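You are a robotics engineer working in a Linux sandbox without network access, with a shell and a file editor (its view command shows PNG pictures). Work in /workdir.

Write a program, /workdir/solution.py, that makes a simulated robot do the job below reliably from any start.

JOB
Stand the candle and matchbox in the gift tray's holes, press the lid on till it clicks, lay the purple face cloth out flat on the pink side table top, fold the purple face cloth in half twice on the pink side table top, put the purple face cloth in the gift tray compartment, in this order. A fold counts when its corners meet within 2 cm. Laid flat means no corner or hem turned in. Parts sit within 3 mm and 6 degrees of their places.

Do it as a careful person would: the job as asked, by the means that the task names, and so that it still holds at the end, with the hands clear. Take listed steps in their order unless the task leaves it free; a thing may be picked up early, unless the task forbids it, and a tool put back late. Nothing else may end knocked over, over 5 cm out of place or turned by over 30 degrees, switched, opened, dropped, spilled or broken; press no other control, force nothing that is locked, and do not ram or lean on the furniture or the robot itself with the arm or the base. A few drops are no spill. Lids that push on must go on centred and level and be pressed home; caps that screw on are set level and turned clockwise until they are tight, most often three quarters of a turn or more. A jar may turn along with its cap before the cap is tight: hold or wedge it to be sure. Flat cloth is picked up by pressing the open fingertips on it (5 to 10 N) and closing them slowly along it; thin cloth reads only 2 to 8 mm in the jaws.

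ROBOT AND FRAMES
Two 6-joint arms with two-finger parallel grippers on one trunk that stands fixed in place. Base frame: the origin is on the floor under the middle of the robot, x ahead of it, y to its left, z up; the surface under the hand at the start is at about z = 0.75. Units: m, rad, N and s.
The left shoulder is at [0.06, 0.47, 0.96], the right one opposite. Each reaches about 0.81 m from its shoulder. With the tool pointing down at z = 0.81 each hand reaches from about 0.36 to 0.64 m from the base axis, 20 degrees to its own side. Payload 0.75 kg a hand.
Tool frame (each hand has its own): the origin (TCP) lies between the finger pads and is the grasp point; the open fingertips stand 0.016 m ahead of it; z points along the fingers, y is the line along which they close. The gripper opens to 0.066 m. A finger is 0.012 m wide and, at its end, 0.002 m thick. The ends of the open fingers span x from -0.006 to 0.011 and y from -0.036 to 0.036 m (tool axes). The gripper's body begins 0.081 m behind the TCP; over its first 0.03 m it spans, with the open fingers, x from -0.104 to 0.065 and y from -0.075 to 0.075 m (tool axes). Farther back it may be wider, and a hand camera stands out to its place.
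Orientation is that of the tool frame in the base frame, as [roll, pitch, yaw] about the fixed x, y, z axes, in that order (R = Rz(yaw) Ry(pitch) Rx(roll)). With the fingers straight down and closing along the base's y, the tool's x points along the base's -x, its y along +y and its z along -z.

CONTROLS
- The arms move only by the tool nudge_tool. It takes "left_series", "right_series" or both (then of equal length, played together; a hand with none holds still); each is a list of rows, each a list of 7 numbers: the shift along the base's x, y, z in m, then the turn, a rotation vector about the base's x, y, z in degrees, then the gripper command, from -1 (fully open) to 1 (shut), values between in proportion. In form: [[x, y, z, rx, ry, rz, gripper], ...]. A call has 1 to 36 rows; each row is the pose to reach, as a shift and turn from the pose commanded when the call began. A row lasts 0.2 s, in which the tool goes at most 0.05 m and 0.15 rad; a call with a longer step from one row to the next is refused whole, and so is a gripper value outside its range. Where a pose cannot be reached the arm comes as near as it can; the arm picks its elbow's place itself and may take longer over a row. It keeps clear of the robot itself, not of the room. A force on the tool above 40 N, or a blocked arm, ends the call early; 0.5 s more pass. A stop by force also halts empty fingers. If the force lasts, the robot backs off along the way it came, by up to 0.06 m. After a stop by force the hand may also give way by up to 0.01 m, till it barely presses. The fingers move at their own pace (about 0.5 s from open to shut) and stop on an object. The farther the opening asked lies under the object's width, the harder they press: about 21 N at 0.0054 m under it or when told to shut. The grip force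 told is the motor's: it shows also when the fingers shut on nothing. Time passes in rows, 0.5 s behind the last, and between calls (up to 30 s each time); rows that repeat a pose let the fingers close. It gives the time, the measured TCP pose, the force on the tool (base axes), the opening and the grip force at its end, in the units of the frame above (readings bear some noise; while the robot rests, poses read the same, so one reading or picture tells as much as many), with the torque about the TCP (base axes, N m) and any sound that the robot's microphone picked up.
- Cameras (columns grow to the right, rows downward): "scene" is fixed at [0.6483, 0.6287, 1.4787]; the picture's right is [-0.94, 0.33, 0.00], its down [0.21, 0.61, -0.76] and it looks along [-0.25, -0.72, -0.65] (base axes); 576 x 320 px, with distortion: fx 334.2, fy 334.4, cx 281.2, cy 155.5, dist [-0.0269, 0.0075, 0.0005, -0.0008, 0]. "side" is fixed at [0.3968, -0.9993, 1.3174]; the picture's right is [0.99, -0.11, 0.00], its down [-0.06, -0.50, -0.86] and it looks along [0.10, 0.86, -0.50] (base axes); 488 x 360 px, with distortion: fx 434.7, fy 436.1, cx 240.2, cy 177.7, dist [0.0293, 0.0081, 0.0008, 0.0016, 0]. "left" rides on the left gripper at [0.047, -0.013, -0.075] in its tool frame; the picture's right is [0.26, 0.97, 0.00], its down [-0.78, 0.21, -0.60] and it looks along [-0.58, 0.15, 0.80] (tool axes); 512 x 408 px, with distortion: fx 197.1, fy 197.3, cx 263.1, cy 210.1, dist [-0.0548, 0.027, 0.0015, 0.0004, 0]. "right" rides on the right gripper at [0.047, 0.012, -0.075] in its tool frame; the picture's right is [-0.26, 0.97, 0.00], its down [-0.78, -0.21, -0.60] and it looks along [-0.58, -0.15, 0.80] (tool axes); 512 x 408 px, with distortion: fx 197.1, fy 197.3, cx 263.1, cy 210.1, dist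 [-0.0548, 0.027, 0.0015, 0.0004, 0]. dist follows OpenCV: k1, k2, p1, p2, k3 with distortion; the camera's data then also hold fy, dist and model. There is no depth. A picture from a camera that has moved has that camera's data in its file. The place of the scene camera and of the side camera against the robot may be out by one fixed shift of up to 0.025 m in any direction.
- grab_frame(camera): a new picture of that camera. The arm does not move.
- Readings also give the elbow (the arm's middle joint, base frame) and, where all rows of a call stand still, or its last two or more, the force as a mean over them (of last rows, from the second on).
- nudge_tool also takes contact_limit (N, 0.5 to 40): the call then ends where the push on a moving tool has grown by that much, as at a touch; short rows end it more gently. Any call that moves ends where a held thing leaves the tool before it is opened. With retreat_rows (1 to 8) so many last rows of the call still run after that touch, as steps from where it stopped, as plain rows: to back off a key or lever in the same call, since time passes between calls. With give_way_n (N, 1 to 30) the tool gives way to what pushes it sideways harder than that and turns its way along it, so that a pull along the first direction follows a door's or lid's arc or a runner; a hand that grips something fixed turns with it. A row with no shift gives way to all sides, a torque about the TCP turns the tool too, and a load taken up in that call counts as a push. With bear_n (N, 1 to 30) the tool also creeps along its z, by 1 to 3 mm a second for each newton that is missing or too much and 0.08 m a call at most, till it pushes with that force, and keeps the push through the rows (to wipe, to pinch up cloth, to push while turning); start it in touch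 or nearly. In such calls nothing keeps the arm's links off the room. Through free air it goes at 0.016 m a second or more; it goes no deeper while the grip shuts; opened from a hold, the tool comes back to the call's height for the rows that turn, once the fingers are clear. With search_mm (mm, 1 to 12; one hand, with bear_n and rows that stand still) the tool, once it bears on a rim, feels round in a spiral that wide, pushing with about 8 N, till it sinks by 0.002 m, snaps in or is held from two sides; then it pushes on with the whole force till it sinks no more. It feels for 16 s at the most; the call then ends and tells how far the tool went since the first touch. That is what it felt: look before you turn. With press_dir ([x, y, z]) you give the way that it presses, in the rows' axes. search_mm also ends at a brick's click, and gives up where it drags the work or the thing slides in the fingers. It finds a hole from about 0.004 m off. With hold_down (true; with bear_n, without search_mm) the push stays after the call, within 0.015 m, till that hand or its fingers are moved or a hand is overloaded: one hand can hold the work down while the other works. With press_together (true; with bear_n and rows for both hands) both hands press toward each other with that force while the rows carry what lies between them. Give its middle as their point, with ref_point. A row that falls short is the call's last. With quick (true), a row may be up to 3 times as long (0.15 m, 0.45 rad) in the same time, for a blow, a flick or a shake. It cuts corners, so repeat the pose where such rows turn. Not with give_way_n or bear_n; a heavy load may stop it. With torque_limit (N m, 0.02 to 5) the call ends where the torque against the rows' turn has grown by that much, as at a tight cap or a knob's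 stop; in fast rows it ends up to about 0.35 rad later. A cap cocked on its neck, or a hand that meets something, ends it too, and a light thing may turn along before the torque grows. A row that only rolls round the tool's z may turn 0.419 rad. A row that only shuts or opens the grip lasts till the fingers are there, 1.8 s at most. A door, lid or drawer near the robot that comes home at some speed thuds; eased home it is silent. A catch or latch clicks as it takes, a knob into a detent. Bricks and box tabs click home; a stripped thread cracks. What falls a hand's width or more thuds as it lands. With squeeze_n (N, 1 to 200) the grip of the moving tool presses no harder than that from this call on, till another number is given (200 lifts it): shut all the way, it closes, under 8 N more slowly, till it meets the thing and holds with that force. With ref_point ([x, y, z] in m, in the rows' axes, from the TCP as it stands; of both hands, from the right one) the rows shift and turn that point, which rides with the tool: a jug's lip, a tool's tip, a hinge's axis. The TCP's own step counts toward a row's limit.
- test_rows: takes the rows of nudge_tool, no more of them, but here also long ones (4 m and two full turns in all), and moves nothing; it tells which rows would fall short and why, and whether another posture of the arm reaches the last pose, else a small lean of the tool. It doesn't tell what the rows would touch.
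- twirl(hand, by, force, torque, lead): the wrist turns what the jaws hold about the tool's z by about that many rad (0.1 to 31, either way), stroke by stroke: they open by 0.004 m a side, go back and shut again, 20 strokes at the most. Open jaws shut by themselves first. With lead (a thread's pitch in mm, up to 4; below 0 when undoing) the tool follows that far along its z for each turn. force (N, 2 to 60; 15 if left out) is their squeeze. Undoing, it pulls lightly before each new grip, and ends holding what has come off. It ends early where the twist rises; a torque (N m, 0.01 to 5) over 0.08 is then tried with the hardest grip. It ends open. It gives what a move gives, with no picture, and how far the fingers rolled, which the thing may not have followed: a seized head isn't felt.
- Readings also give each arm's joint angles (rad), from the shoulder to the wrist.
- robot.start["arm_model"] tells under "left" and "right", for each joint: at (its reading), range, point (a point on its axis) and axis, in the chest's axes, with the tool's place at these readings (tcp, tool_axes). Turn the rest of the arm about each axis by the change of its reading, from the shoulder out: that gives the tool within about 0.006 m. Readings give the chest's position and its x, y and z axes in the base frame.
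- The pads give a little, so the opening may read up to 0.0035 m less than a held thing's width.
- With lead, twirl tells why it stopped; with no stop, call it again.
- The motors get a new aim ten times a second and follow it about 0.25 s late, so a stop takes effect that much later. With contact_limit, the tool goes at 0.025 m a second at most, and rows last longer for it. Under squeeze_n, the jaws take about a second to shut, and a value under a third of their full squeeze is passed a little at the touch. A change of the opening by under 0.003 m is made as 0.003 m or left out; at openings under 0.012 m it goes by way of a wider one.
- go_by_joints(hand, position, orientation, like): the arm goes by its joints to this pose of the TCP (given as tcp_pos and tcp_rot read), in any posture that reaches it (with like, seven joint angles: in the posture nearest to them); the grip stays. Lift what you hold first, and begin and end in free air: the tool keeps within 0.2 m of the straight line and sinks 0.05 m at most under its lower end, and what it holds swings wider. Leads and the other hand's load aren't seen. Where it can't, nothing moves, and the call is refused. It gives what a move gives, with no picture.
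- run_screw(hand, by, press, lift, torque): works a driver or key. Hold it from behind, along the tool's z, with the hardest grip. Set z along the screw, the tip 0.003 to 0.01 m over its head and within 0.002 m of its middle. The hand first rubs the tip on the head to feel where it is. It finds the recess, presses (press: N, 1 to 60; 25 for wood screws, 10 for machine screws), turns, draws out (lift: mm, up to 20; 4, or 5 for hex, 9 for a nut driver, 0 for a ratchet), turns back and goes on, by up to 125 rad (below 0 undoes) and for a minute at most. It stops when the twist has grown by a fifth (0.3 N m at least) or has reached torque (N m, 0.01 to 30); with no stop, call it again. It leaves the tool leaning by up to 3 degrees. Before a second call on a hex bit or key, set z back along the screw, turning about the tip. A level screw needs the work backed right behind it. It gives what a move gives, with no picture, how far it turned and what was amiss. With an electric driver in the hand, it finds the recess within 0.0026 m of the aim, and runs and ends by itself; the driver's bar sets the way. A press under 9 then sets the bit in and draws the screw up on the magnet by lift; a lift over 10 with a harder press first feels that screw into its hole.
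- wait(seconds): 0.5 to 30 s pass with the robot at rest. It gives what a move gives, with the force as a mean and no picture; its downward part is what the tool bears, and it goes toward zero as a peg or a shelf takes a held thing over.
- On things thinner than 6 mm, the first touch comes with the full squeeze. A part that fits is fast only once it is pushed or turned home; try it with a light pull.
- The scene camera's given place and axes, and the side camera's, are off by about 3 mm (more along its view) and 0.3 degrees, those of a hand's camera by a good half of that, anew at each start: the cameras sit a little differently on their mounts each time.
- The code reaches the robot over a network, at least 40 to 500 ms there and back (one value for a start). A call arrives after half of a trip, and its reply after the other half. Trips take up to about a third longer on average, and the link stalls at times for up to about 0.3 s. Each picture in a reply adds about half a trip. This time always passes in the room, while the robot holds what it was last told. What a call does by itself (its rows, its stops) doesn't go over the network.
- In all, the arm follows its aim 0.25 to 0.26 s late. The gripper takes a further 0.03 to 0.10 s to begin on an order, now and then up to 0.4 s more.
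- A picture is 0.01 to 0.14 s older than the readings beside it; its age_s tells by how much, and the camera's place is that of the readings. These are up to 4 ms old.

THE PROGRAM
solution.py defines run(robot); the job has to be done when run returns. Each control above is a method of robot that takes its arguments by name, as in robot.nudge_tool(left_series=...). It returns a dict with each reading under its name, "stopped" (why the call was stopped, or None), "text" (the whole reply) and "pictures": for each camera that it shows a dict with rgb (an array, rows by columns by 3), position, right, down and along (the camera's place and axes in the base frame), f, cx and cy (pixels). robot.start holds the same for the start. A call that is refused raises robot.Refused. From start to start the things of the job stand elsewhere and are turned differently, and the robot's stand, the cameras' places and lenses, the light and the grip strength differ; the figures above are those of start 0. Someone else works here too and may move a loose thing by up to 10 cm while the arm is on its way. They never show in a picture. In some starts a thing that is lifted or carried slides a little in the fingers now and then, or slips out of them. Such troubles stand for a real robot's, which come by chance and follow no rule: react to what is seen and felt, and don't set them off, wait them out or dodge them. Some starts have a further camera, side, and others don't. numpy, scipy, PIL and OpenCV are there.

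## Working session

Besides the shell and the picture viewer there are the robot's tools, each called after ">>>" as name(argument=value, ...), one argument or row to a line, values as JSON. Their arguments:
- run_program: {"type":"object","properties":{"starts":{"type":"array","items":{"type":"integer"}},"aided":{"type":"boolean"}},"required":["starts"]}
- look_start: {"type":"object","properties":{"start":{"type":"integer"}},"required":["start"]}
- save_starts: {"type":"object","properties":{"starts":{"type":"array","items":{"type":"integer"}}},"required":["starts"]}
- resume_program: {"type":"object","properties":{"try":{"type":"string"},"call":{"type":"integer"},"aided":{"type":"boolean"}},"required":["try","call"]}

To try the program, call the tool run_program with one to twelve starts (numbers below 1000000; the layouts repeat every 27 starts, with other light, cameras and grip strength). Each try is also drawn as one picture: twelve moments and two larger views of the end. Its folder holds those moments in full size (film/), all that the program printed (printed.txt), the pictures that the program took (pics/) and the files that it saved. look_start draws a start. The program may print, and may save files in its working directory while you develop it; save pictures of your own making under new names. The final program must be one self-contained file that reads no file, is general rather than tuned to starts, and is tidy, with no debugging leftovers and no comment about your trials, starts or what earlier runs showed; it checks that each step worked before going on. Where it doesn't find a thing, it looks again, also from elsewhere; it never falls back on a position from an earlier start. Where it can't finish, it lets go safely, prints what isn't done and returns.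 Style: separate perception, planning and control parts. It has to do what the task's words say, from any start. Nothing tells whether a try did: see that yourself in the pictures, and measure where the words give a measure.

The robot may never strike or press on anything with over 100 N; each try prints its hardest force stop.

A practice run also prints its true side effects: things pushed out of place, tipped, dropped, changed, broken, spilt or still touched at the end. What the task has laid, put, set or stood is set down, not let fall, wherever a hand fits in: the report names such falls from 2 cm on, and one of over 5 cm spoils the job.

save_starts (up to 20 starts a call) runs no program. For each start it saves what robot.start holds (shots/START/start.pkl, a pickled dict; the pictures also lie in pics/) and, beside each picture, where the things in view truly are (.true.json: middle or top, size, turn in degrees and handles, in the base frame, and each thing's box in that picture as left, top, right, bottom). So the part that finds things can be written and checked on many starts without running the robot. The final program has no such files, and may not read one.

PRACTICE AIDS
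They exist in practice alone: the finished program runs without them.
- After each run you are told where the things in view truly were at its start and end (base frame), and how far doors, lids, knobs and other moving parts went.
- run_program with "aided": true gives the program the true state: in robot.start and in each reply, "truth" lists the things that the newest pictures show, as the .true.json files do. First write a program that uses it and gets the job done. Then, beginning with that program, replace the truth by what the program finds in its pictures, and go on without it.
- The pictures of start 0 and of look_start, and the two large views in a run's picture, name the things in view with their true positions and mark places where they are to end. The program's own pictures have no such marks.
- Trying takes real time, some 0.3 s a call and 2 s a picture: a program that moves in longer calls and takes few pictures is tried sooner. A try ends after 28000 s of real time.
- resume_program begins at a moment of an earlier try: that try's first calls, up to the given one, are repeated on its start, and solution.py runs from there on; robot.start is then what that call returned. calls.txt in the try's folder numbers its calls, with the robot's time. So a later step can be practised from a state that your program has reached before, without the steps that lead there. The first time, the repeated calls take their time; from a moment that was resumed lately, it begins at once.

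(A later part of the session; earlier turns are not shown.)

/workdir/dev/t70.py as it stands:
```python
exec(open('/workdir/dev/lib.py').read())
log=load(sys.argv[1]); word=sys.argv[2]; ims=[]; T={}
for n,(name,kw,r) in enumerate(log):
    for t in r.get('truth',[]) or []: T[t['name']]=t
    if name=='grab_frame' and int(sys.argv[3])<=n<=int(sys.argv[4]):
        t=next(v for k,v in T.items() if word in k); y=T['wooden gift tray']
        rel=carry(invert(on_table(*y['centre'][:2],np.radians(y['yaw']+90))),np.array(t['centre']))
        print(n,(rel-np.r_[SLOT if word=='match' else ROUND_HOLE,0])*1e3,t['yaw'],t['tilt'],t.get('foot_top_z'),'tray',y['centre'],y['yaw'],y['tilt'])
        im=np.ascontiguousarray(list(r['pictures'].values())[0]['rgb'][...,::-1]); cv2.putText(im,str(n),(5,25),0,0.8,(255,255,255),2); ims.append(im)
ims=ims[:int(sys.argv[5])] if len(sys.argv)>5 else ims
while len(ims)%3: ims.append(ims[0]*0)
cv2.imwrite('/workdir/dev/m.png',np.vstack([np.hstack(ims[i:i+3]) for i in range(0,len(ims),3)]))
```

```bash
cd /workdir; sed -n '1,200p' runs/030_start89/trace.txt | cut -c1-260 | sed -E 's/ -> \[[^]]*\]//' | head -120; python3 dev/t70.py 030_start89 candle 5 70 12
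```

```text
  #1 t3.4 l n12 [-23.5 -29.8  45. ] g-1.00 F[6.0, -11.2, 3.1] w0.066 0.1 | r n12 [74.2  3.5 -5.1] g-1.00 -> [0.3507, -0.3947, 1.0699] F[-3.2, -0.1, -2.3] w0.066 0.1   
  #2 grab_frame {'camera': 'left'}
  #3 grab_frame {'camera': 'right'}
  #4 t7.6 l n12 [ -5.9 392.  -34.4] g-1.00 F[4.4, -3.5, 0.9] w0.066 0.0   
  #5 t9.1 r n4 [ 23.1 -32.8 -36.7] g-1.00 F[0.0, 0.1, 1.8] w0.066 0.0   
  #6 grab_frame {'camera': 'right'}
TRACK candle tray 0.99 ('[1,-0.9,0,0,0,0]', 'est-true', '[0.6,-1.9,0]')
TRACK matchbox tray 0.99 ('[2.4,1,0,0,0,111.1]', 'est-true', '[0.1,-1.1,0.5]')
  #7 t11.9 r n9 [139.5 223.7   0.1] g-1.00 F[-7.3, -4.6, -2.7] w0.066 0.0   
  #8 grab_frame {'camera': 'right'}
TRACK lid tray 1.00 ('[0.2,-0.2,0,0,0,0]', 'est-true', '[0.2,-2.8,0]')
  #9 t14.6 r n8 [-124.5 -190.1   20.5] g-1.00 F[5.4, 2.1, 1.5] w0.066 0.1   
  #10 grab_frame {'camera': 'right'}
TRACK candle tray 0.68 ('[1.1,-0.3,0,0,0,0]', 'est-true', '[0.5,-2.3,0]')
TRACK matchbox tray 0.68 ('[1.5,-4,0,0,0,32.2]', 'est-true', '[2.7,-2.9,0.5]')
GRASP candle lean 0.00 yaw 15 gap 0.066 room 0.030
  #11 t17.0 r n7 [   3.5   12.3 -175. ] g-1.00 F[0.2, 0.1, 1.8] w0.066 0.0   
  #12 grab_frame {'camera': 'right'}
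TRACK candle tray 0.97 ('[-0.2,0.1,0,0,0,0]', 'est-true', '[0.4,-1.4,0]')
  #13 t18.6 r n3 [  3.6   1.3 -56. ] g-1.00 F[0.9, -0.4, 1.9] w0.066 0.0   
  #14 t19.5 r n1 [8.9 4.2 3.5] g-1.00 F[-2.4, -0.2, 0.6] w0.066 0.0   
  #15 t20.4 r n1 [-9.8 -4.   4.3] g-1.00 F[4.2, 1.4, -1.9] w0.066 0.1   
SETTLED [2.4,-0.9,-0.6,-3.2,-7.9,-5.2]
SETTLED [2.4,-0.9,-0.6,-3.2,-7.9,-5.2]
  #16 grab_frame {'camera': 'right'}
TRACK candle tray 1.00 None
  #17 t22.4 r n5 [ 7.4  0.1 74.5] g-1.00 F[-0.7, 0.0, -2.6] w0.066 0.0   
R nopick candle 17
  #18 t24.2 r n6 [ -8.5  -7.4 142.7] g-1.00 F[0.6, 0.3, -3.3] w0.066 0.1   
  #19 grab_frame {'camera': 'right'}
TRACK candle tray 0.79 ('[-0.5,0.1,0,0,0,0]', 'est-true', '[0.4,-0.7,0]')
TRACK matchbox tray 0.79 ('[5.2,-0.4,0,0,0,86.6]', 'est-true', '[9.6,-0.3,0.5]')
GRASP candle lean 0.00 yaw 8 gap 0.066 room 0.022
  #20 t26.7 r n7 [ -34.4  -47.3 -169.3] g-1.00 F[0.1, 1.2, 1.8] w0.066 0.1   
  #21 grab_frame {'camera': 'right'}
TRACK candle tray 1.00 ('[0.8,-0.9,0,0,0,0]', 'est-true', '[1.6,-1.6,0]')
  #22 t28.2 r n3 [  3.8  -1.1 -54. ] g-1.00 F[0.4, 0.5, 2.4] w0.066 0.0   
  #23 t29.1 r n1 [8.4 2.6 3.1] g-1.00 F[-3.5, -0.6, -0.3] w0.066 0.1   
  #24 t30.0 r n1 [-4.4  0.1  3.9] g-1.00 F[3.0, 0.7, -0.9] w0.066 0.0   
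SETTLED [-0.8,0.4,-1.8,-2.4,7.4,-0.2]
SETTLED [-0.8,0.4,-1.8,-2.4,7.4,-0.2]
  #25 grab_frame {'camera': 'right'}
TRACK candle tray 1.00 ('[-0.2,0.1,0.1,0,0,0]', 'est-true', '[1.6,-1.5,0.1]')
SETTLED [-0.2,1.2,-1.3,-0.5,7.8,-1]
  #26 t31.4 r n2 [ -4.5   1.7 -44.1] g-1.00 F[1.2, -1.3, 1.5] w0.066 0.1   
SETTLED [1.4,0.3,-1.1,4.1,-4.2,2.6]
  #27 grab_frame {'camera': 'right'}
TRACK candle tray 1.00 ('[0.6,0.2,0,0,0,0]', 'est-true', '[2,-1.4,0.1]')
SETTLED [1.6,0.6,0.3,4.4,-3.7,-0.7]
  #28 t33.1 r n3 [0. 0. 0.] g1.00 F[-0.3, -1.4, 2.8] w0.0551 21.0   
  #29 grab_frame {'camera': 'right'}
TRACK candle tray 1.00 ('[-0.3,-0.8,0,0,0,0]', 'est-true', '[1.6,-1.3,0.2]')
  #30 t35.8 r n12 [ 40.8 153.   35.7] g1.00 F[0.4, -0.1, 1.3] w0.0 16.6  STOP stopped in row 5 (right hand): the held thing left the tool; the commanded pose is now the measured one stopped in row 5 (right hand): the held thing left
  #31 t37.6 r n3 [0. 0. 0.] g-1.00 F[0.5, 0.9, 0.2] w0.066 0.0   
  #32 t39.3 r n5 [ 4.5 -2.9 76.6] g-1.00 F[0.1, 0.6, -3.8] w0.066 0.1   
  #33 t41.1 r n6 [ -1.4 109.7   3.1] g-1.00 F[3.2, 2.2, -1.2] w0.066 0.0   
  #34 grab_frame {'camera': 'right'}
TRACK candle tray 1.00 None
  #35 t42.9 r n4 [ 39.8  21.7 -47.9] g-1.00 F[-4.2, -2.5, 0.5] w0.066 0.2   
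  #36 grab_frame {'camera': 'right'}
TRACK candle tray 1.00 None
R candle NOT 36 [-35,-135,26] 0
  #37 t45.5 r n8 [ -59.1 -159.2  181.4] g-1.00 F[0.4, 0.2, -2.3] w0.066 0.1   
  #38 grab_frame {'camera': 'right'}
TRACK candle tray 0.94 ('[1.1,-0.5,0,0,0,0]', 'est-true', '[1.3,-1.5,0]')
TRACK matchbox tray 0.94 ('[2.2,1.9,0,0,0,107.2]', 'est-true', '[1.1,-0.7,0.5]')
GRASP candle lean 0.00 yaw 11 gap 0.066 room 0.041
  #39 t48.0 r n7 [   7.    17.8 -178.6] g-1.00 F[0.5, -0.7, 2.2] w0.066 0.0   
  #40 grab_frame {'camera': 'right'}
TRACK candle tray 1.00 ('[0.5,-0.2,0,0,0,0]', 'est-true', '[2.2,-1.5,0]')
  #41 t49.5 r n3 [  0.1   0.1 -51.5] g-1.00 F[0.7, 0.1, 2.1] w0.066 0.0   
  #42 t50.4 r n1 [9.1 1.8 0.3] g-1.00 F[-3.2, -0.6, 0.6] w0.066 0.0   
SETTLED [-1.2,-0.4,-0.1,2.5,-1.4,0.6]
SETTLED [-1.2,-0.4,-0.1,2.5,-1.4,0.6]
  #43 grab_frame {'camera': 'right'}
TRACK candle tray 1.00 ('[-0.3,0.1,0.1,0,0,0]', 'est-true', '[1.9,-1.4,0.1]')
SETTLED [-1.9,-0.5,0.2,4.3,0.3,0.2]
  #44 t51.8 r n2 [-10.4  -2.4 -38.3] g-1.00 F[-0.1, 1.6, 1.8] w0.066 0.1   
SETTLED [3,0.5,0.3,-4,-2.8,-0.5]
  #45 grab_frame {'camera': 'right'}
TRACK candle tray 1.00 ('[0.2,0,0,0,0,0]', 'est-true', '[2.2,-1.4,0.1]')
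  #46 t52.9 r n1 [9.2 3.2 4.5] g-1.00 F[-3.5, -1.4, 0.5] w0.066 0.1   
SETTLED [-1.1,-0.2,0,-4.8,-0.6,1]
  #47 t54.4 r n3 [0. 0. 0.] g1.00 F[-4.0, -0.5, 0.3] w0.0551 21.7   
  #48 grab_frame {'camera': 'right'}
TRACK candle tray 1.00 ('[0.2,-0.6,0,0,0,0]', 'est-true', '[1.4,-1,0.2]')
  #49 t57.9 r n12 [ 30.2 134.4  32.4] g1.00 F[-0.4, -0.6, 0.1] w0.0 16.5  STOP stopped in row 11 (right hand): the held thing left the tool; the commanded pose is now the measured one stopped in row 11 (right hand): the held thing 
  #50 t59.8 r n3 [0. 0. 0.] g-1.00 F[0.2, 0.1, -0.2] w0.066 0.0   
  #51 t61.4 r n5 [ 3.4  0.5 77.4] g-1.00 F[0.8, 0.8, -2.3] w0.066 0.0   
  #52 t63.1 r n5 [-29.   -3.1   6.2] g-1.00 F[4.8, 1.8, -1.1] w0.066 0.1   
  #53 grab_frame {'camera': 'right'}
TRACK candle tray 0.87 None
  #54 t64.8 r n4 [ 40.5  20.7 -52.2] g-1.00 F[-3.6, -2.7, 0.8] w0.066 0.0   
  #55 grab_frame {'camera': 'right'}
TRACK candle tray 0.78 None
R candle NOT 55 [-17,-69,36] 37
  #56 t67.4 r n8 [ -53.6 -142.4  180.6] g-1.00 F[0.3, 0.7, -2.1] w0.066 0.1   
  #57 grab_frame {'camera': 'right'}
TRACK candle tray 1.00 None
TRACK matchbox tray 1.00 ('[2.5,0.8,0,0,0,95.7]', 'est-true', '[1.6,0,0.5]')
  #58 t69.1 r n3 [ 15.7  -5.2 -13.8] g-1.00 F[-4.0, 0.1, -1.7] w0.066 0.0   
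  #59 grab_frame {'camera': 'right'}
TRACK candle tray 0.81 None
TRACK matchbox tray 0.81 ('[0.2,1.5,0,0,0,107.6]', 'est-true', '[0.1,-0.8,0.5]')
  #60 t71.9 r n9 [136.3 215.1  -3.2] g-1.00 F[-8.2, -5.2, -3.3] w0.066 0.1   
  #61 grab_frame {'camera': 'right'}
TRACK lid tray 1.00 ('[0.3,-0.2,0,0,0,0]', 'est-true', '[0.1,-1.7,0]')
  #62 t74.7 r n9 [  45.9 -274.     8. ] g-1.00 F[-4.0, 0.4, -1.6] w0.066 0.0   
  #63 grab_frame {'camera': 'right'}
TRACK lid tray 1.00 ('[1.2,-0.4,0,0,0,0]', 'est-true', '[-0.4,3.4,0]')
  #64 t78.2 r n12 [-184.   321.6    3.4] g-1.00 F[-4.1, -4.2, -2.6] w0.066 0.0   
  #65 grab_frame {'camera': 'right'}
TRACK lid tray 0.92 ('[-0.3,-0.1,0,0,0,0]', 'est-true', '[2.3,-0.8,0]')
TRACK candle tray 0.92 None
  #66 t81.9 r n13 [ -56.3 -401.1   -1.2] g-1.00 F[-2.9, 2.1, -1.3] w0.066 0.0   
  #67 grab_frame {'camera': 'right'}
TRACK lid tray 0.61 ('[1.4,1.6,0,0,0,0]', 'est-true', '[1.5,1.6,0]')
  #68 t86.1 r n16 [104.6 539.2 -22.2] g-1.00 F[-6.6, -7.6, -3.6] w0.066 0.1   
  #69 grab_frame {'camera': 'right'}
  #70 t88.7 l n8 [ 21.3  -4.4 -13.9] g-1.00 F[-3.8, 1.2, -1.2] w0.066 0.0 | r n8 [-102.9 -194.6  -47.4] g-1.00 -> [0.3283, -0.2158, 0.9743] F[2.4, 4.0, 0.5] w0.066 0.2   
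6 [  -8.1 -101.4   26. ] -14.0 0 [0.75, 0.802] tray [0.362, -0.18, 0.762] -90.0 0
8 [  -8.1 -101.4   26. ] -14.0 0 [0.75, 0.802] tray [0.362, -0.18, 0.762] -90.0 0
10 [  -8.1 -101.4   26. ] -14.0 0 [0.75, 0.802] tray [0.362, -0.18, 0.762] -90.0 0
12 [  -8.1 -101.4   26. ] -14.0 0 [0.75, 0.802] tray [0.362, -0.18, 0.762] -90.0 0
16 [ -39.1 -152.4   26. ] -9.0 0 [0.75, 0.802] tray [0.362, -0.18, 0.762] -90.0 0
19 [ -39.1 -152.4   26. ] -9.0 0 [0.75, 0.802] tray [0.362, -0.18, 0.762] -90.0 0
21 [ -39.1 -152.4   26. ] -9.0 0 [0.75, 0.802] tray [0.362, -0.18, 0.762] -90.0 0
25 [ -39.1 -152.4   26. ] -9.0 0 [0.75, 0.802] tray [0.362, -0.18, 0.762] -90.0 0
27 [ -39.1 -152.4   26. ] -9.0 0 [0.75, 0.802] tray [0.362, -0.18, 0.762] -90.0 0
29 [ -39.1 -153.4   26. ] -9.0 0 [0.75, 0.802] tray [0.362, -0.18, 0.762] -90.0 0
34 [ -35.1 -135.4   26. ] -4.0 0 [0.75, 0.802] tray [0.362, -0.18, 0.762] -90.0 0
36 [ -35.1 -135.4   26. ] -4.0 0 [0.75, 0.802] tray [0.362, -0.18, 0.762] -90.0 0
38 [ -35.1 -135.4   26. ] -4.0 0 [0.75, 0.802] tray [0.362, -0.18, 0.762] -90.0 0
40 [ -35.1 -135.4   26. ] -4.0 0 [0.75, 0.802] tray [0.362, -0.18, 0.762] -90.0 0
43 [ -35.1 -135.4   26. ] -4.0 0 [0.75, 0.802] tray [0.362, -0.18, 0.762] -90.0 0
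45 [ -35.1 -135.4   26. ] -4.0 0 [0.75, 0.802] tray [0.362, -0.18, 0.762] -90.0 0
48 [ -34.1 -136.4   26. ] -4.0 0 [0.75, 0.802] tray [0.362, -0.18, 0.762] -90.0 0
53 [-17.1 -69.4  36. ] 7.0 37 [0.747, 0.826] tray [0.362, -0.18, 0.762] -90.0 0
55 [-17.1 -69.4  36. ] 7.0 37 [0.747, 0.826] tray [0.362, -0.18, 0.762] -90.0 0
57 [-17.1 -69.4  36. ] 7.0 37 [0.747, 0.826] tray [0.362, -0.18, 0.762] -90.0 0
59 [-17.1 -69.4  36. ] 7.0 37 [0.747, 0.826] tray [0.362, -0.18, 0.762] -90.0 0
61 [-17.1 -69.4  36. ] 7.0 37 [0.747, 0.826] tray [0.362, -0.18, 0.762] -90.0 0
63 [-17.1 -69.4  36. ] 7.0 37 [0.747, 0.826] tray [0.362, -0.18, 0.762] -90.0 0
65 [-17.1 -69.4  36. ] 7.0 37 [0.747, 0.826] tray [0.362, -0.18, 0.762] -90.0 0
67 [-17.1 -69.4  36. ] 7.0 37 [0.747, 0.826] tray [0.362, -0.18, 0.762] -90.0 0
69 [-17.1 -69.4  36. ] 7.0 37 [0.747, 0.826] tray [0.362, -0.18, 0.762] -90.0 0
```

```bash
cd /workdir; ls dev/src; wc -l dev/src/*; cat dev/src/10_base.py; cat dev/src/30_control.py
```

```text
10_base.py
20_view.py
22_parts.py
24_cloth.py
30_control.py
40_start.py
42_part_plan.py
44_cloth_plan.py
50_run.py
   213 dev/src/10_base.py
   465 dev/src/20_view.py
   186 dev/src/22_parts.py
   149 dev/src/24_cloth.py
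   196 dev/src/30_control.py
    29 dev/src/40_start.py
   238 dev/src/42_part_plan.py
   516 dev/src/44_cloth_plan.py
    27 dev/src/50_run.py
  2019 total
"""Pack a gift tray with two arms: candle, matchbox, lid, then a flattened and folded face cloth.

The file has four parts: geometry, perception, control and planning. The motors' readings are a
few degrees out, so every hand picture is also used to calibrate its arm against the edges of the
table and the tray. Planning and control work in these corrected poses (4 x 4 matrices, base frame).
"""
from copy import copy
from dataclasses import dataclass
from functools import cache
from itertools import product

import cv2
import numpy as np
from scipy.ndimage import gaussian_filter1d, map_coordinates, maximum_filter1d
from scipy.spatial.transform import Rotation

# Sizes of the things, in metres. The tray's frame has its y towards the compartment.
TABLE_Z = 0.75
TABLE_HALF = np.array([0.2605, 0.61])
TRAY_HALF = np.array([0.102, 0.141])
TRAY_HEIGHT = 0.0243
TRAY_FLOOR = 0.005
ROUND_HOLE = np.array([0.0421, -0.0986])
SLOT = np.array([-0.0561, -0.0987])
COMPARTMENT = np.array([0.0, 0.039])
COMPARTMENT_HALF = 0.095
CLOTH_SIDE = 0.27
CLOTH_THICKNESS = 0.004

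# What the hands keep clear of: the front and the height of the robot's platform, and the parts
# of the table, in its frame, from an x and a y on, that hold other things up to a height.
PLATFORM = (0.205, 0.135)
CLUTTER = [(0.135, 0.075, 0.11), (0.09, 0.29, 0.13), (-0.3, 0.52, 0.06), (0.25, -1.0, 1.0)]

# The gripper, in its tool frame. A finger's outline is given for zero opening: both corners of
# its tip and a point on each of the two edges that lead back from them. The body's is one half.
FULL_OPENING = 0.066
FINGERTIP = np.array([0.003, 0.0, 0.016])
FINGER_END = np.array([[-0.004, 0.0, 0.015], [0.009, 0.0, 0.017]])
FINGER_OUTLINE = np.array([[8.25, 0.62, 17.96], [-0.64, -0.5, 14.93],
                           [18.75, 18.47, -29.87], [-17.28, 4.18, -30.08]]) / 1000
HAND_BODY = np.array([[0.065, 0.02], [0.02, 0.075], [-0.02, 0.075], [-0.055, 0.03], [-0.104, 0.02]])
SIDES = ("left", "right")
UP = np.array([0.0, 0.0, 1.0])


class Unfinished(Exception):
    """A step cannot be completed."""


# ======================================================================================
# Geometry
# ======================================================================================

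def unit(vector):
    return vector / (np.linalg.norm(vector, axis=-1, keepdims=True) + 1e-12)


def heading(angle):
    return np.array([np.cos(angle), np.sin(angle)])


def bearing(vector):
    return np.arctan2(vector[1], vector[0])


def left_of(vector):
    return unit(np.array([-vector[1], vector[0]]))


def crossing(point, direction, other_point, other_direction):
    share = np.linalg.lstsq(np.c_[direction, -other_direction], other_point - point, rcond=None)[0][0]
    return point + share * direction


def wrap(angle, period=2 * np.pi):
    return (angle + period / 2) % period - period / 2


def at_height(xy, height=0.0):
    """Points of the plan, raised to a height over the table."""
    xy = np.asarray(xy, float)[..., :2]
    return np.concatenate([xy, np.full(xy.shape[:-1] + (1,), TABLE_Z + height)], axis=-1)


def turn(rotvec):
    return cv2.Rodrigues(np.asarray(rotvec, float))[0]


def rotvec_of(matrix):
    return Rotation.from_matrix(matrix[:3, :3]).as_rotvec()


def frame(rotation=np.eye(3), origin=(0, 0, 0)):
    pose = np.eye(4)
    pose[:3, :3], pose[:3, 3] = rotation, origin
    return pose


def invert(pose):
    return frame(pose[:3, :3].T, -pose[:3, :3].T @ pose[:3, 3])


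def carry(pose, points):
    return np.asarray(points) @ pose[:3, :3].T + pose[:3, 3]


def shifted(pose, shift):
    return frame(pose[:3, :3], pose[:3, 3] + shift)


def twisted(pose, twist):
    """The pose shifted by twist[:3] and turned about its own origin by twist[3:]."""
    return frame(turn(twist[3:]) @ pose[:3, :3], pose[:3, 3] + twist[:3])


def twist_between(start, end):
    return np.r_[end[:3, 3] - start[:3, 3], rotvec_of(end[:3, :3] @ start[:3, :3].T)]


def on_table(x, y, yaw):
    return frame(turn(UP * yaw), (x, y, TABLE_Z))


def rectangle(half):
    return np.array([[-1, -1], [1, -1], [1, 1], [-1, 1]]) * np.asarray(half, float)


def upright(yaw):
    """A hand's rotation with the fingers straight down. Its camera looks along the yaw, its jaws close across it."""
    return turn(UP * yaw) @ np.diag([-1.0, 1.0, -1.0])


def leaning(rotation, lean, towards):
    """A hand's rotation with the fingers swung towards a bearing."""
    return turn(np.r_[heading(towards - np.pi / 2), 0] * lean) @ rotation


def tip_pose(tip, rotation):
    return frame(rotation, np.asarray(tip) - rotation @ FINGERTIP)


def hand_pose(tip, yaw, lean=0.0, towards=None):
    return tip_pose(tip, leaning(upright(yaw), lean, yaw if towards is None else towards))


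def yaw_of(pose):
    return bearing([pose[1, 1], -pose[0, 1]])


def hand_points(pose, gap):
    """Points that outline a hand's fingers and body."""
    finger = np.concatenate(np.linspace(FINGER_OUTLINE[:2], FINGER_OUTLINE[2:], 5)) + [0, gap / 2, 0]
    half = np.concatenate([finger] + [np.c_[HAND_BODY, np.full(len(HAND_BODY), z)] for z in (-0.081, -0.12)])
    return carry(pose, np.r_[half, half * [1, -1, 1]])


def distance_between(poses, gap=0.0):
    """The room that is left between the two hands."""
    left, right = (hand_points(poses[side], gap) for side in SIDES)
    return np.linalg.norm(left[:, None] - right, axis=2).min()


def room_over(points, tops):
    """The least distance between points and things that reach from the table up to their tops."""
    offsets = points[:, None] - tops
    return np.linalg.norm(np.maximum(offsets, [-np.inf, -np.inf, 0]), axis=2).min()


class Linkage:
    """Kinematics of one arm."""

    def __init__(self, model, chest):
        self.real = np.any(model["axis"], axis=1)
        self.zero = np.array(model["at"])[self.real]
        self.limits = np.array(model["range"])[self.real]
        self.axes = unit(np.array(model["axis"])[self.real]) @ chest[:3, :3].T
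        self.points = carry(chest, np.array(model["point"])[self.real])
        axes = Rotation.from_matrix(np.transpose(model["tool_axes"])).as_matrix()
        self.tool = chest @ frame(axes, model["tcp"])
        self.shoulder = self.points[1]

    def forward(self, angles):
        """Tool pose, its Jacobian and the joints' places."""
        pose, axes, points = np.eye(4), [], []
        for axis, point, angle in zip(self.axes, self.points, angles - self.zero):
            axes.append(pose[:3, :3] @ axis)
            points.append(carry(pose, point))
            rotation = turn(axis * angle)
            pose = pose @ frame(rotation, point - rotation @ point)
        pose, axes, points = pose @ self.tool, np.array(axes), np.array(points)
        return pose, np.r_[np.cross(axes, pose[:3, 3] - points).T, axes.T], points

    def inverse(self, pose, angles):
        """Joint angles for a pose, found from nearby ones."""
        for _ in range(25):
            now, jacobian, _ = self.forward(angles)
            error = twist_between(now, pose)
            if np.linalg.norm(error) < 2e-4:
                break
            step = np.linalg.solve(jacobian.T @ jacobian + 2e-4 * np.eye(6), jacobian.T @ error)
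            angles = np.clip(angles + step / max(1, np.abs(step).max() / 0.5), *self.limits.T)
        return angles

    def stretch(self, pose):
        """Distance from the shoulder to the wrist that a tool pose needs."""
        wrist = carry(pose @ invert(self.tool), self.points[4])
        return np.linalg.norm(wrist - self.shoulder)

    def azimuth(self, point):
        return bearing(np.asarray(point)[:2] - self.shoulder[:2])


# ======================================================================================
# Control
# ======================================================================================

def in_steps(tracks, shift, angle):
    """Lists of poses, filled in alike so that no step is longer than a shift or an angle."""
    filled = [track[:1] for track in tracks]
    for legs in zip(*(zip(track, track[1:]) for track in tracks)):
        twists = np.array([twist_between(*leg) for leg in legs])
        count = int((np.linalg.norm(twists.reshape(-1, 2, 3), axis=2) / [shift, angle]).max()) + 1
        for poses, (start, _), twist in zip(filled, legs, twists):
            poses += [twisted(start, twist * (k + 1) / count) for k in range(count)]
    return filled


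class Hands:
    """Moves the arms to corrected poses, takes pictures and keeps the world up to date."""

    LONGEST = 0.59
    FRICTION = np.array([3.5, 13, 9.5, 3.5, 5, 6.5]) / 1000

    def __init__(self, robot, world):
        self.robot, self.world, self.heard = robot, world, ""
        self.gap = {side: FULL_OPENING for side in SIDES}
        self.lag = {side: np.zeros(6) for side in SIDES}

    def posture(self, side, tip, rotation=None, spare=np.zeros(3)):
        """A pose with the fingertips at tip, leaning away from a rotation no more than the arm's reach needs.

        From there the hand can go on by the shift spare.
        """
        azimuth = self.world.linkage[side].azimuth(tip)
        rotation = upright(azimuth) if rotation is None else rotation
        for lean in np.arange(0, 0.91, 0.02):
            pose = tip_pose(tip, leaning(rotation, lean, azimuth))
            if self.reaches(side, pose) and self.reaches(side, shifted(pose, spare)):
                break
        return pose

    def reaches(self, side, pose):
        return self.world.linkage[side].stretch(pose) < self.LONGEST

    def _nudge(self, series, **options):
        reply = self.robot.nudge_tool(**{side + "_series": rows for side, rows in series.items()}, **options)
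        self.world.take_readings(reply)
        self.heard += str(reply.get("heard", ""))
        if reply["stopped"] or "bear_n" in options:
            self.lag.update({side: np.zeros(6) for side in series})
        return reply

    def _row(self, side, twist=np.zeros(6)):
        grip = np.clip(1 - 2 * self.gap[side] / FULL_OPENING, -1, 1)
        return [float(value) for value in np.r_[twist[:3], np.degrees(twist[3:]), grip]]

    def _aims(self, side, poses):
        """What to command for each pose: its reading, led by the lag that friction gives each joint."""
        linkage, lag = self.world.linkage[side], self.lag[side]
        angles = last = linkage.inverse(poses[0], self.world.angles[side])
        aims = []
        for pose in poses:
            reading, angles = self.world.reading_for(side, pose, angles)
            moved = np.abs(angles - last) > 0.001
            lag, last = np.where(moved, np.sign(angles - last) * self.FRICTION, lag), np.where(moved, angles, last)
            aims.append(twisted(reading, linkage.forward(angles)[1] @ lag))
        self.lag[side] = lag
        return aims

    def follow(self, paths, pace=0.035, **options):
        """Take the hands together through their lists of poses. Tells whether nothing stopped them."""
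        sides = list(paths)
        tracks = in_steps([[self.world.tool(side)] + list(paths[side]) for side in sides], pace, 0.12)
        aims = in_steps([self._aims(side, track[:23]) for side, track in zip(sides, tracks)], 0.049, 0.147)
        series = {side: [self._row(side, twist_between(track[0], pose)) for pose in track[1:37]]
                  for side, track in zip(sides, aims)}
        if self._nudge(series, **options)["stopped"]:
            return False
        return len(tracks[0]) <= 23 or self.follow({side: track[23:] for side, track in zip(sides, tracks)}, pace, **options)

    def miss(self, side, pose):
        """How far the hand is from a pose, with a turn counted as the shift it makes 4 cm away."""
        twist = twist_between(self.world.tool(side), pose)
        return np.hypot(np.linalg.norm(twist[:3]), 0.04 * np.linalg.norm(twist[3:]))

    def settle(self, goals, within=0.0015, tries=3):
        """Move to poses, and correct for what the soft joints fall short."""
        for _ in range(tries):
            paths = {side: [pose] for side, pose in goals.items() if self.miss(side, pose) > within}
            if not paths or not self.follow(paths, 0.02):
                break

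    def route(self, side, goal, height):
        """Poses that lead up to a height over the table, across, and down to a goal."""
        linkage, now = self.world.linkage[side], self.world.tool(side)
        ends = [shifted(pose, UP * max(0, TABLE_Z + height - carry(pose, FINGERTIP)[2])) for pose in (now, goal)]
        tips = [carry(pose, FINGERTIP) for pose in ends]
        rolls = [wrap(yaw_of(pose) - linkage.azimuth(tip)) for pose, tip in zip(ends, tips)]
        middle = np.mean(tips, axis=0)
        halfway = frame(turn(UP * (np.mean(rolls) - rolls[0] + linkage.azimuth(middle) - linkage.azimuth(tips[0])))
                        @ now[:3, :3], np.mean(ends, axis=0)[:3, 3])
        way = ends[:1] + [halfway] * int(abs(rolls[1] - rolls[0]) > 2) + ends[1:]
        return [self.within_reach(side, pose) for pose in way] + [goal]

    def within_reach(self, side, pose):
        linkage = self.world.linkage[side]
        excess = max(0, linkage.stretch(pose) - self.LONGEST - 0.005)
        return shifted(pose, -1.1 * excess * np.r_[heading(linkage.azimuth(pose[:3, 3])), 0])

    def travel(self, goals, height=0.11, pace=0.04):
        routes = {side: self.route(side, goal, height) for side, goal in goals.items()}
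        longest = max(map(len, routes.values()))
        return self.follow({side: way[:1] * (longest - len(way)) + way for side, way in routes.items()}, pace)

    def swing(self, side, pose, angles):
        """Go by the joints to a pose in free air, in the posture nearest to some angles. Tells whether it went."""
        reading, angles = self.world.reading_for(side, pose, angles)
        orientation = Rotation.from_matrix(reading[:3, :3]).as_euler("xyz")
        try:
            reply = self.robot.go_by_joints(hand=side, position=reading[:3, 3].tolist(),
                                            orientation=orientation.tolist(), like=np.insert(angles, 2, 0).tolist())
        except self.robot.Refused:
            return False
        self.world.take_readings(reply)
        self.lag[side] = np.zeros(6)
        return not reply["stopped"]

    def shift(self, sides, shift, pace=0.02):
        return self.follow({side: [self.within_reach(side, shifted(self.world.tool(side), shift))] for side in sides}, pace)

    def grip(self, sides, gap, rows=1, drift=None, **options):
        """Bring the jaws to a gap, in as many equal steps as rows, while each hand drifts by a shift."""
        series, start = {side: [] for side in sides}, dict(self.gap)
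        for share in np.linspace(0, 1, rows + 1)[1:]:
            for side in sides:
                self.gap[side] = start[side] + share * (gap - start[side])
                series[side].append(self._row(side, share * np.r_[drift[side] if drift else np.zeros(3), 0, 0, 0]))
        return self._nudge(series, **options)

    def press(self, sides, force, seconds=1.0, **options):
        """Creep straight down and bear on what is there."""
        series = {side: [self._row(side)] * int(np.ceil(seconds / 0.2)) for side in sides}
        return self._nudge(series, bear_n=force, press_dir=[0, 0, -1], **options)

    def touch(self, poses, force):
        """Come down gently to poses just over a surface, and bear on it."""
        self.follow({side: [shifted(pose, UP * rise) for rise in (0.025, 0.012, 0)] for side, pose in poses.items()}, 0.012)
        self.press(list(poses), force, 0.8)

    def slide_jaws(self, still, gap, force):
        """Shut or open the jaws while they bear down, so that the finger that lies a given way stays put."""
        drift = {side: way * 0.6 * (self.gap[side] - gap) for side, way in still.items()}
        self.grip(list(still), gap, 4, drift, bear_n=force, press_dir=[0, 0, -1])
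        self.grip(list(still), gap)

    def drag(self, side, twist, force):
        """Shift and turn a hand while it bears down."""
        count = int(np.linalg.norm(twist * [1, 1, 1, 0.2, 0.2, 0.2]) / 0.012) + 2
        rows = [self._row(side, share * twist) for share in np.linspace(0, 1, count)[1:]]
        self._nudge({side: rows}, bear_n=force, press_dir=[0, 0, -1])

    def rest(self, side, height=0.2):
        """A pose out of the other hand's way."""
        across = 0.42 if side == "left" else -0.15
        return self.posture(side, carry(self.world.table, [0.1 - TABLE_HALF[0], across, height]))

    def holds(self, side):
        return self.world.opening[side] > self.gap[side] + 0.0012

    def viewpoint(self, side, target, distance, lean=0.0):
        """A hand pose whose camera has a point in the clear part of its picture."""
        mount = self.world.mount[side]
        spot = carry(mount, distance * unit(np.array([0.0, -0.55, 1.0])))
        yaw = self.world.linkage[side].azimuth(target)
        for lean in np.arange(lean, 1.0, 0.04):
            rotation = hand_pose(target, yaw, lean)[:3, :3]
            pose = frame(rotation, target - rotation @ spot)
            if self.reaches(side, pose):
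                break
        return pose

    def picture(self, camera):
        return self.robot.grab_frame(camera=camera)["pictures"][camera]

    def look(self, side, covered=None):
        """Take a picture with a hand's camera and calibrate the arm by it, but for what is covered in it."""
        view = self.world.hand_view(side, self.picture(side))
        if covered:
            view.covered = covered(view)
        self.world.register([view])
        if view.tray_match < 0.25:
            self.world.refind_tray(view, View(self.picture("scene")))
        return view

    def look_at(self, side, target, distance, lean=0.0):
        self.travel({side: self.viewpoint(side, target, distance, lean)})
        return self.look(side)
```

```bash
cd /workdir; cat dev/src/42_part_plan.py; cat dev/src/50_run.py; cat dev/src/40_start.py
```

```text
@dataclass
class Fit:
    """Where a part goes in the tray: past a rim and down to a seat. The fingers take it depth below its top."""

    showing: Solid
    place: np.ndarray
    rim: float
    seat: float
    depth: float


CANDLE_TOP = TRAY_FLOOR + CANDLE.size[2]
FITS = {CANDLE: Fit(CANDLE.sunk(TRAY_HEIGHT - TRAY_FLOOR), ROUND_HOLE, TRAY_HEIGHT, TRAY_FLOOR, 0.023),
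        MATCHBOX: Fit(MATCHBOX.sunk(TRAY_HEIGHT - TRAY_FLOOR), SLOT, TRAY_HEIGHT, TRAY_FLOOR, 0.012),
        LID: Fit(LID, ROUND_HOLE, CANDLE_TOP, CANDLE_TOP - 0.012, 0.010)}


class PartWork:
    """Finds the candle, the matchbox and the lid, and fits them with the right hand."""

    SIDE = "right"

    def __init__(self, hands):
        self.hands, self.world = hands, hands.world
        self.poses, self.seated, self.cloth = {}, set(), np.zeros((0, 3))
        self.held = None

    # ---- Looking

    def look_round(self, spot):
        """Look at a spot, and note the loose things there. Returns the parts that were seen."""
        view, seen = self.hands.look_at(self.SIDE, spot, 0.37), {}
        for solid in set(FITS) - self.seated:
            seen[solid] = Sighting(view, solid, self.world).search()
        seen = {solid: pose for solid, pose in seen.items() if pose is not None}
        self.poses.update(seen)
        self.cloth = max(self.cloth, cloth_points(view, self.world), key=len)
        return seen

    def take_stock(self):
        self.hands.travel({"left": self.hands.rest("left")})
        for spot in lookouts(self.world)[:2]:
            self.look_round(spot)

    def find(self, solid):
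        last = [at_height(self.poses[solid][:3, 3])] if solid in self.poses else []
        for spot in last + lookouts(self.world):
            if solid in self.look_round(spot):
                return self.poses[solid]
        raise Unfinished(f"the {solid.name} was not found standing on the table")

    def sight(self, solid, pose):
        """A close look at a part that is thought to be at a pose."""
        view = self.hands.look(self.SIDE, lambda view: grown(solid.silhouette(view, pose), 4))
        view.hidden &= ~shrunk(solid.silhouette(view, pose), 4) | view.dark
        return Sighting(view, solid, self.world)

    def check_hold(self, solid):
        """Measure anew how the part sits in the jaws. Tells whether it is still there."""
        if self.hands.holds(self.SIDE):
            sighting = self.sight(solid, self.world.tool(self.SIDE) @ self.held)
            tool = self.world.tool(self.SIDE)
            self.held = invert(tool) @ sighting.in_jaws(tool @ self.held, tool)
        return self.hands.holds(self.SIDE)

    def obstacles(self, but):
        """Points on the tops of the things on the table, all but one part."""
        corners = rectangle(TRAY_HALF)
        wall = np.concatenate([np.linspace(a, b, 50) for a, b in zip(corners, np.roll(corners, 1, axis=0))])
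        parts = [carry(pose, solid.corners) for solid, pose in self.poses.items() if solid is not but]
        return np.concatenate([carry(self.world.tray, np.c_[wall, np.full(len(wall), TRAY_HEIGHT)]), self.cloth] + parts)

    # ---- Picking up

    def plan_grasp(self, solid, pose):
        """The hand's pose and the gap of its jaws that take a part with the least lean and the most room."""
        azimuth, depth = self.world.linkage[self.SIDE].azimuth(pose[:3, 3]), FITS[solid].depth
        if solid.is_round:
            options = [(azimuth + roll, FULL_OPENING, 0.0) for roll in np.radians(np.arange(-90, 91, 15))]
        else:
            along = bearing(pose[:, 0])
            options = [(azimuth + wrap(along - azimuth, np.pi), solid.size[1] + 0.016, 0.0),
                       (azimuth + wrap(along + np.pi / 2 - azimuth, np.pi), FULL_OPENING, 0.6)]
        pad, obstacles, grasps = pose[:3, 3] + UP * (solid.size[2] - depth) / 2, self.obstacles(solid), []
        for yaw, gap, cost in options:
            for lean in np.arange(0, 0.95, 0.03):
                rotation = leaning(upright(yaw), lean, yaw)
                hand = tip_pose(pad + rotation[:, 2] * depth / 2, rotation)
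                if self.hands.reaches(self.SIDE, hand) and self.hands.reaches(self.SIDE, shifted(hand, UP * 0.03)):
                    points = hand_points(hand, gap)
                    crowding = max(0, 0.014 - room_over(points, obstacles)) / 0.007
                    cost += lean + 0.1 * abs(yaw - azimuth) + crowding ** 2 + 3 * self.world.is_cluttered(points).any()
                    grasps.append((cost, hand, gap))
                    break
        if not grasps:
            raise Unfinished(f"the {solid.name} is out of reach")
        return min(grasps, key=lambda grasp: grasp[0])[1:]

    def back_off(self, distance=0.07):
        tool = self.world.tool(self.SIDE)
        self.hands.follow({self.SIDE: [shifted(tool, -distance * tool[:3, 2])]}, 0.015)

    def pick_up(self, solid):
        """Take a part, looking on the way whether it is still where it was. Tells whether it is held."""
        hands, side, pose = self.hands, self.SIDE, self.find(solid)
        grasp, hands.gap[side] = self.plan_grasp(solid, pose)
        clear = FITS[solid].depth + 0.012
        for back, reach in ((0.09, 0.025), (clear, 0.012), (0.0, 0.005)):
            goal = shifted(grasp, -back * grasp[:3, 2])
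            if back > clear:
                hands.travel({side: goal})
            else:
                hands.settle({side: shifted(grasp, -clear * grasp[:3, 2])}, 0.002)
                hands.settle({side: goal}, 0.003, 1)
            seen = self.sight(solid, pose).track(pose, reach)
            if seen is None:
                self.back_off()
                return False
            grasp, pose = (seen @ invert(pose)) @ grasp, seen
            self.poses[solid] = pose
        hands.settle({side: grasp}, 0.003, 2)
        width = solid.size[1] if hands.gap[side] < solid.size[0] else solid.size[0]
        hands.grip([side], 0, 3)
        if abs(self.world.opening[side] + 0.001 - width) > 0.004:
            self.release(width)
            return False
        seen = self.sight(solid, pose).track(pose, 0.005)
        self.held = invert(self.world.tool(side)) @ (pose if seen is None else seen)
        return True

    def release(self, width):
        self.hands.grip([self.SIDE], min(FULL_OPENING, width + 0.016), 3)
        self.back_off()

    # ---- Putting in

    def aligned(self, solid):
        """The rotation in which the held part goes in, with the least roll of the hand."""
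        tool = self.world.tool(self.SIDE)
        yaw = self.world.linkage[self.SIDE].azimuth(self.world.in_tray(FITS[solid].place))
        yaw = bearing((tool @ self.held)[:, 0]) + yaw - yaw_of(tool)
        return turn(UP * (yaw if solid.is_round else yaw + wrap(bearing(self.world.tray[:, 1]) - yaw, np.pi)))

    def carry_over(self, solid, goal):
        """Bring the held part to a pose, no higher than the things on its way need."""
        pose, obstacles = self.world.tool(self.SIDE) @ self.held, self.obstacles(solid)
        way = np.linspace(pose[:2, 3], goal[:2, 3], 40)
        passed = np.linalg.norm(obstacles[:, None, :2] - way, axis=2).min(axis=1) < 0.055
        rise = obstacles[passed, 2].max(initial=TABLE_Z + TRAY_HEIGHT) + 0.012 - solid.lowest(pose)
        height = self.world.tip(self.SIDE)[2] - TABLE_Z + rise
        return self.hands.travel({self.SIDE: goal @ invert(self.held)}, height, 0.02)

    def foot(self, solid):
        return solid.lowest(self.world.tool(self.SIDE) @ self.held) - TABLE_Z

    def put_in(self, solid):
        """Line the held part up over its place and lower it; if it does not go home, lift it and aim anew."""
        hands, side, fit = self.hands, self.SIDE, FITS[solid]

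        def goal(height, offset=np.zeros(2)):
            return solid.resting(self.world.in_tray(fit.place + offset), self.aligned(solid), height)

        def hand_at(height, offset):
            return goal(height, offset) @ invert(self.held)

        for peck in range(12):
            offset = 0.0006 * peck ** 0.7 * heading(2.4 * peck)
            for _ in range(3):
                if hands.holds(side) and hands.miss(side, hand_at(fit.rim + 0.006, offset)) > 0.015:
                    self.carry_over(solid, goal(fit.rim + 0.014))
                    self.check_hold(solid)
            if hands.holds(side):
                hands.settle({side: hand_at(fit.rim + 0.006, offset)}, 0.001)
            if not self.check_hold(solid):
                return self.release(FULL_OPENING)
            hands.settle({side: hand_at(fit.rim + 0.003, offset)}, 0.0008, 4)
            hands.follow({side: [hand_at(fit.rim - 0.008, offset)]}, 0.003)
            if self.foot(solid) < fit.rim - 0.003:
                hands.shift([side], UP * min(0, fit.seat - self.foot(solid)), 0.004)
                hands.press([side], 5)
                if self.is_home(solid):
                    return self.release(self.world.opening[side])
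            hands.shift([side], UP * (fit.rim + 0.007 - self.foot(solid)), 0.006)
            self.check_hold(solid)
        self.set_aside(solid)

    def is_home(self, solid):
        """Whether the held part stands upright on its seat."""
        self.check_hold(FITS[solid].showing)
        upright = (self.world.tool(self.SIDE) @ self.held)[2, 2] > np.cos(0.12)
        return upright and self.foot(solid) < FITS[solid].seat + 0.005

    def set_aside(self, solid):
        """Stand the held part back where it came from."""
        self.carry_over(solid, shifted(self.poses[solid], UP * 0.004))
        self.hands.press([self.SIDE], 4)
        self.release(self.world.opening[self.SIDE])

    def home(self, solid):
        fit = FITS[solid]
        return solid.resting(self.world.in_tray(fit.place), self.world.tray[:3, :3] @ turn(UP * np.pi / 2), fit.seat)

    def is_seated(self, solid):
        """Whether the part is seen in its place, from one of two points of view."""
        for distance, lean in ((0.22, 0.3), (0.17, 0.1)):
            view = self.hands.look_at(self.SIDE, self.home(solid)[:3, 3], distance, lean)
            pose = Sighting(view, FITS[solid].showing, self.world).track(self.home(solid), 0.004, 0.2)
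            if pose is not None and np.linalg.norm(pose[:3, 3] - self.home(solid)[:3, 3]) < 0.0035:
                return True
        return False

    def fit(self, solid):
        """Put a part in its place, and see that it is there."""
        self.hands.heard = ""
        for _ in range(6):
            if self.pick_up(solid):
                self.put_in(solid)
                if self.is_seated(solid):
                    self.seated.add(solid)
                    self.poses[solid] = self.home(solid)
                    return
        raise Unfinished(f"the {solid.name} is not in its place")

    def press_lid(self):
        """Press the shut fingers on the middle of the lid, harder each time, until it clicks."""
        hands, side = self.hands, self.SIDE
        hands.grip([side], 0)
        for force in (18, 25, 32, 36):
            if "snap" in hands.heard:
                return
            top = hands.posture(side, self.world.in_tray(ROUND_HOLE, CANDLE_TOP + 0.006))
            hands.settle({side: shifted(top, UP * 0.02)})
            self.sight(LID, self.poses[LID])
            hands.settle({side: hands.posture(side, self.world.in_tray(ROUND_HOLE, CANDLE_TOP + 0.006))})
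            hands.press([side], force, 2.0)
            self.back_off(0.04)
        if "snap" not in hands.heard:
            raise Unfinished("the lid did not click")
def withdraw(hands):
    """Set down whatever is held, and take the hands clear of the work."""
    for side in SIDES:
        if hands.holds(side):
            hands.follow({side: [shifted(hands.world.tool(side), UP * (TABLE_Z - hands.world.tip(side)[2]))]}, contact_limit=8)
            hands.grip([side], FULL_OPENING, 3)
    hands.travel({side: hands.rest(side) for side in SIDES}, 0.15)


def run(robot):
    hands = Hands(robot, World(robot.start))
    parts, cloth = PartWork(hands), ClothWork(hands)
    steps = [("find the tray", lambda: get_bearings(hands)),
             ("look over the table", parts.take_stock),
             ("stand the candle in its hole", lambda: parts.fit(CANDLE)),
             ("stand the matchbox in its slot", lambda: parts.fit(MATCHBOX)),
             ("put the lid on", lambda: parts.fit(LID)),
             ("press the lid home", parts.press_lid),
             ("lay the cloth out and fold it twice", cloth.fold),
             ("put the cloth in the compartment", cloth.stow)]
    for done, (_, step) in enumerate(steps):
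        try:
            step()
        except (Unfinished, robot.Refused) as trouble:
            print(f"Stopped: {trouble}. Not done: {'; '.join(name for name, _ in steps[done:])}.")
            break
    withdraw(hands)
# ======================================================================================
# Planning
# ======================================================================================

def get_bearings(hands):
    """Find the table and the tray, and calibrate both arms by them."""
    world, pictures = hands.world, hands.robot.start["pictures"]
    for attempt in range(4):
        first = [world.hand_view(side, pictures[side]) for side in SIDES]
        views = [View(pictures["scene"])] + first
        if world.find_table(views) and world.find_tray(views):
            hands.travel({"left": hands.viewpoint("left", world.in_tray([0, 0.12]), 0.33),
                          "right": hands.viewpoint("right", world.in_tray([0, -0.2]), 0.4)})
            second = [world.hand_view(side, hands.picture(side)) for side in SIDES]
            if world.calibrate(first + second):
                for view in second:
                    world.register([view])
                if world.orient_tray(second[1]):
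                    return
        hands.travel({side: hands.posture(side, at_height([0.35 + 0.04 * attempt, sign * (0.4 - 0.06 * attempt)], 0.3))
                      for side, sign in zip(SIDES, (1, -1))}, 0.2)
        pictures = {camera: hands.picture(camera) for camera in ("scene",) + SIDES}
    raise Unfinished("the tray was not found")


def lookouts(world):
    """Points to look at, one after another, so as to see all of the table that the right hand works on."""
    spots = [(-0.1, -0.36), (0.07, -0.13), (0.09, -0.42), (-0.1, -0.1), (-0.15, -0.5), (0.0, 0.1)]
    return list(carry(world.table, np.c_[spots, np.zeros(len(spots))]))
```

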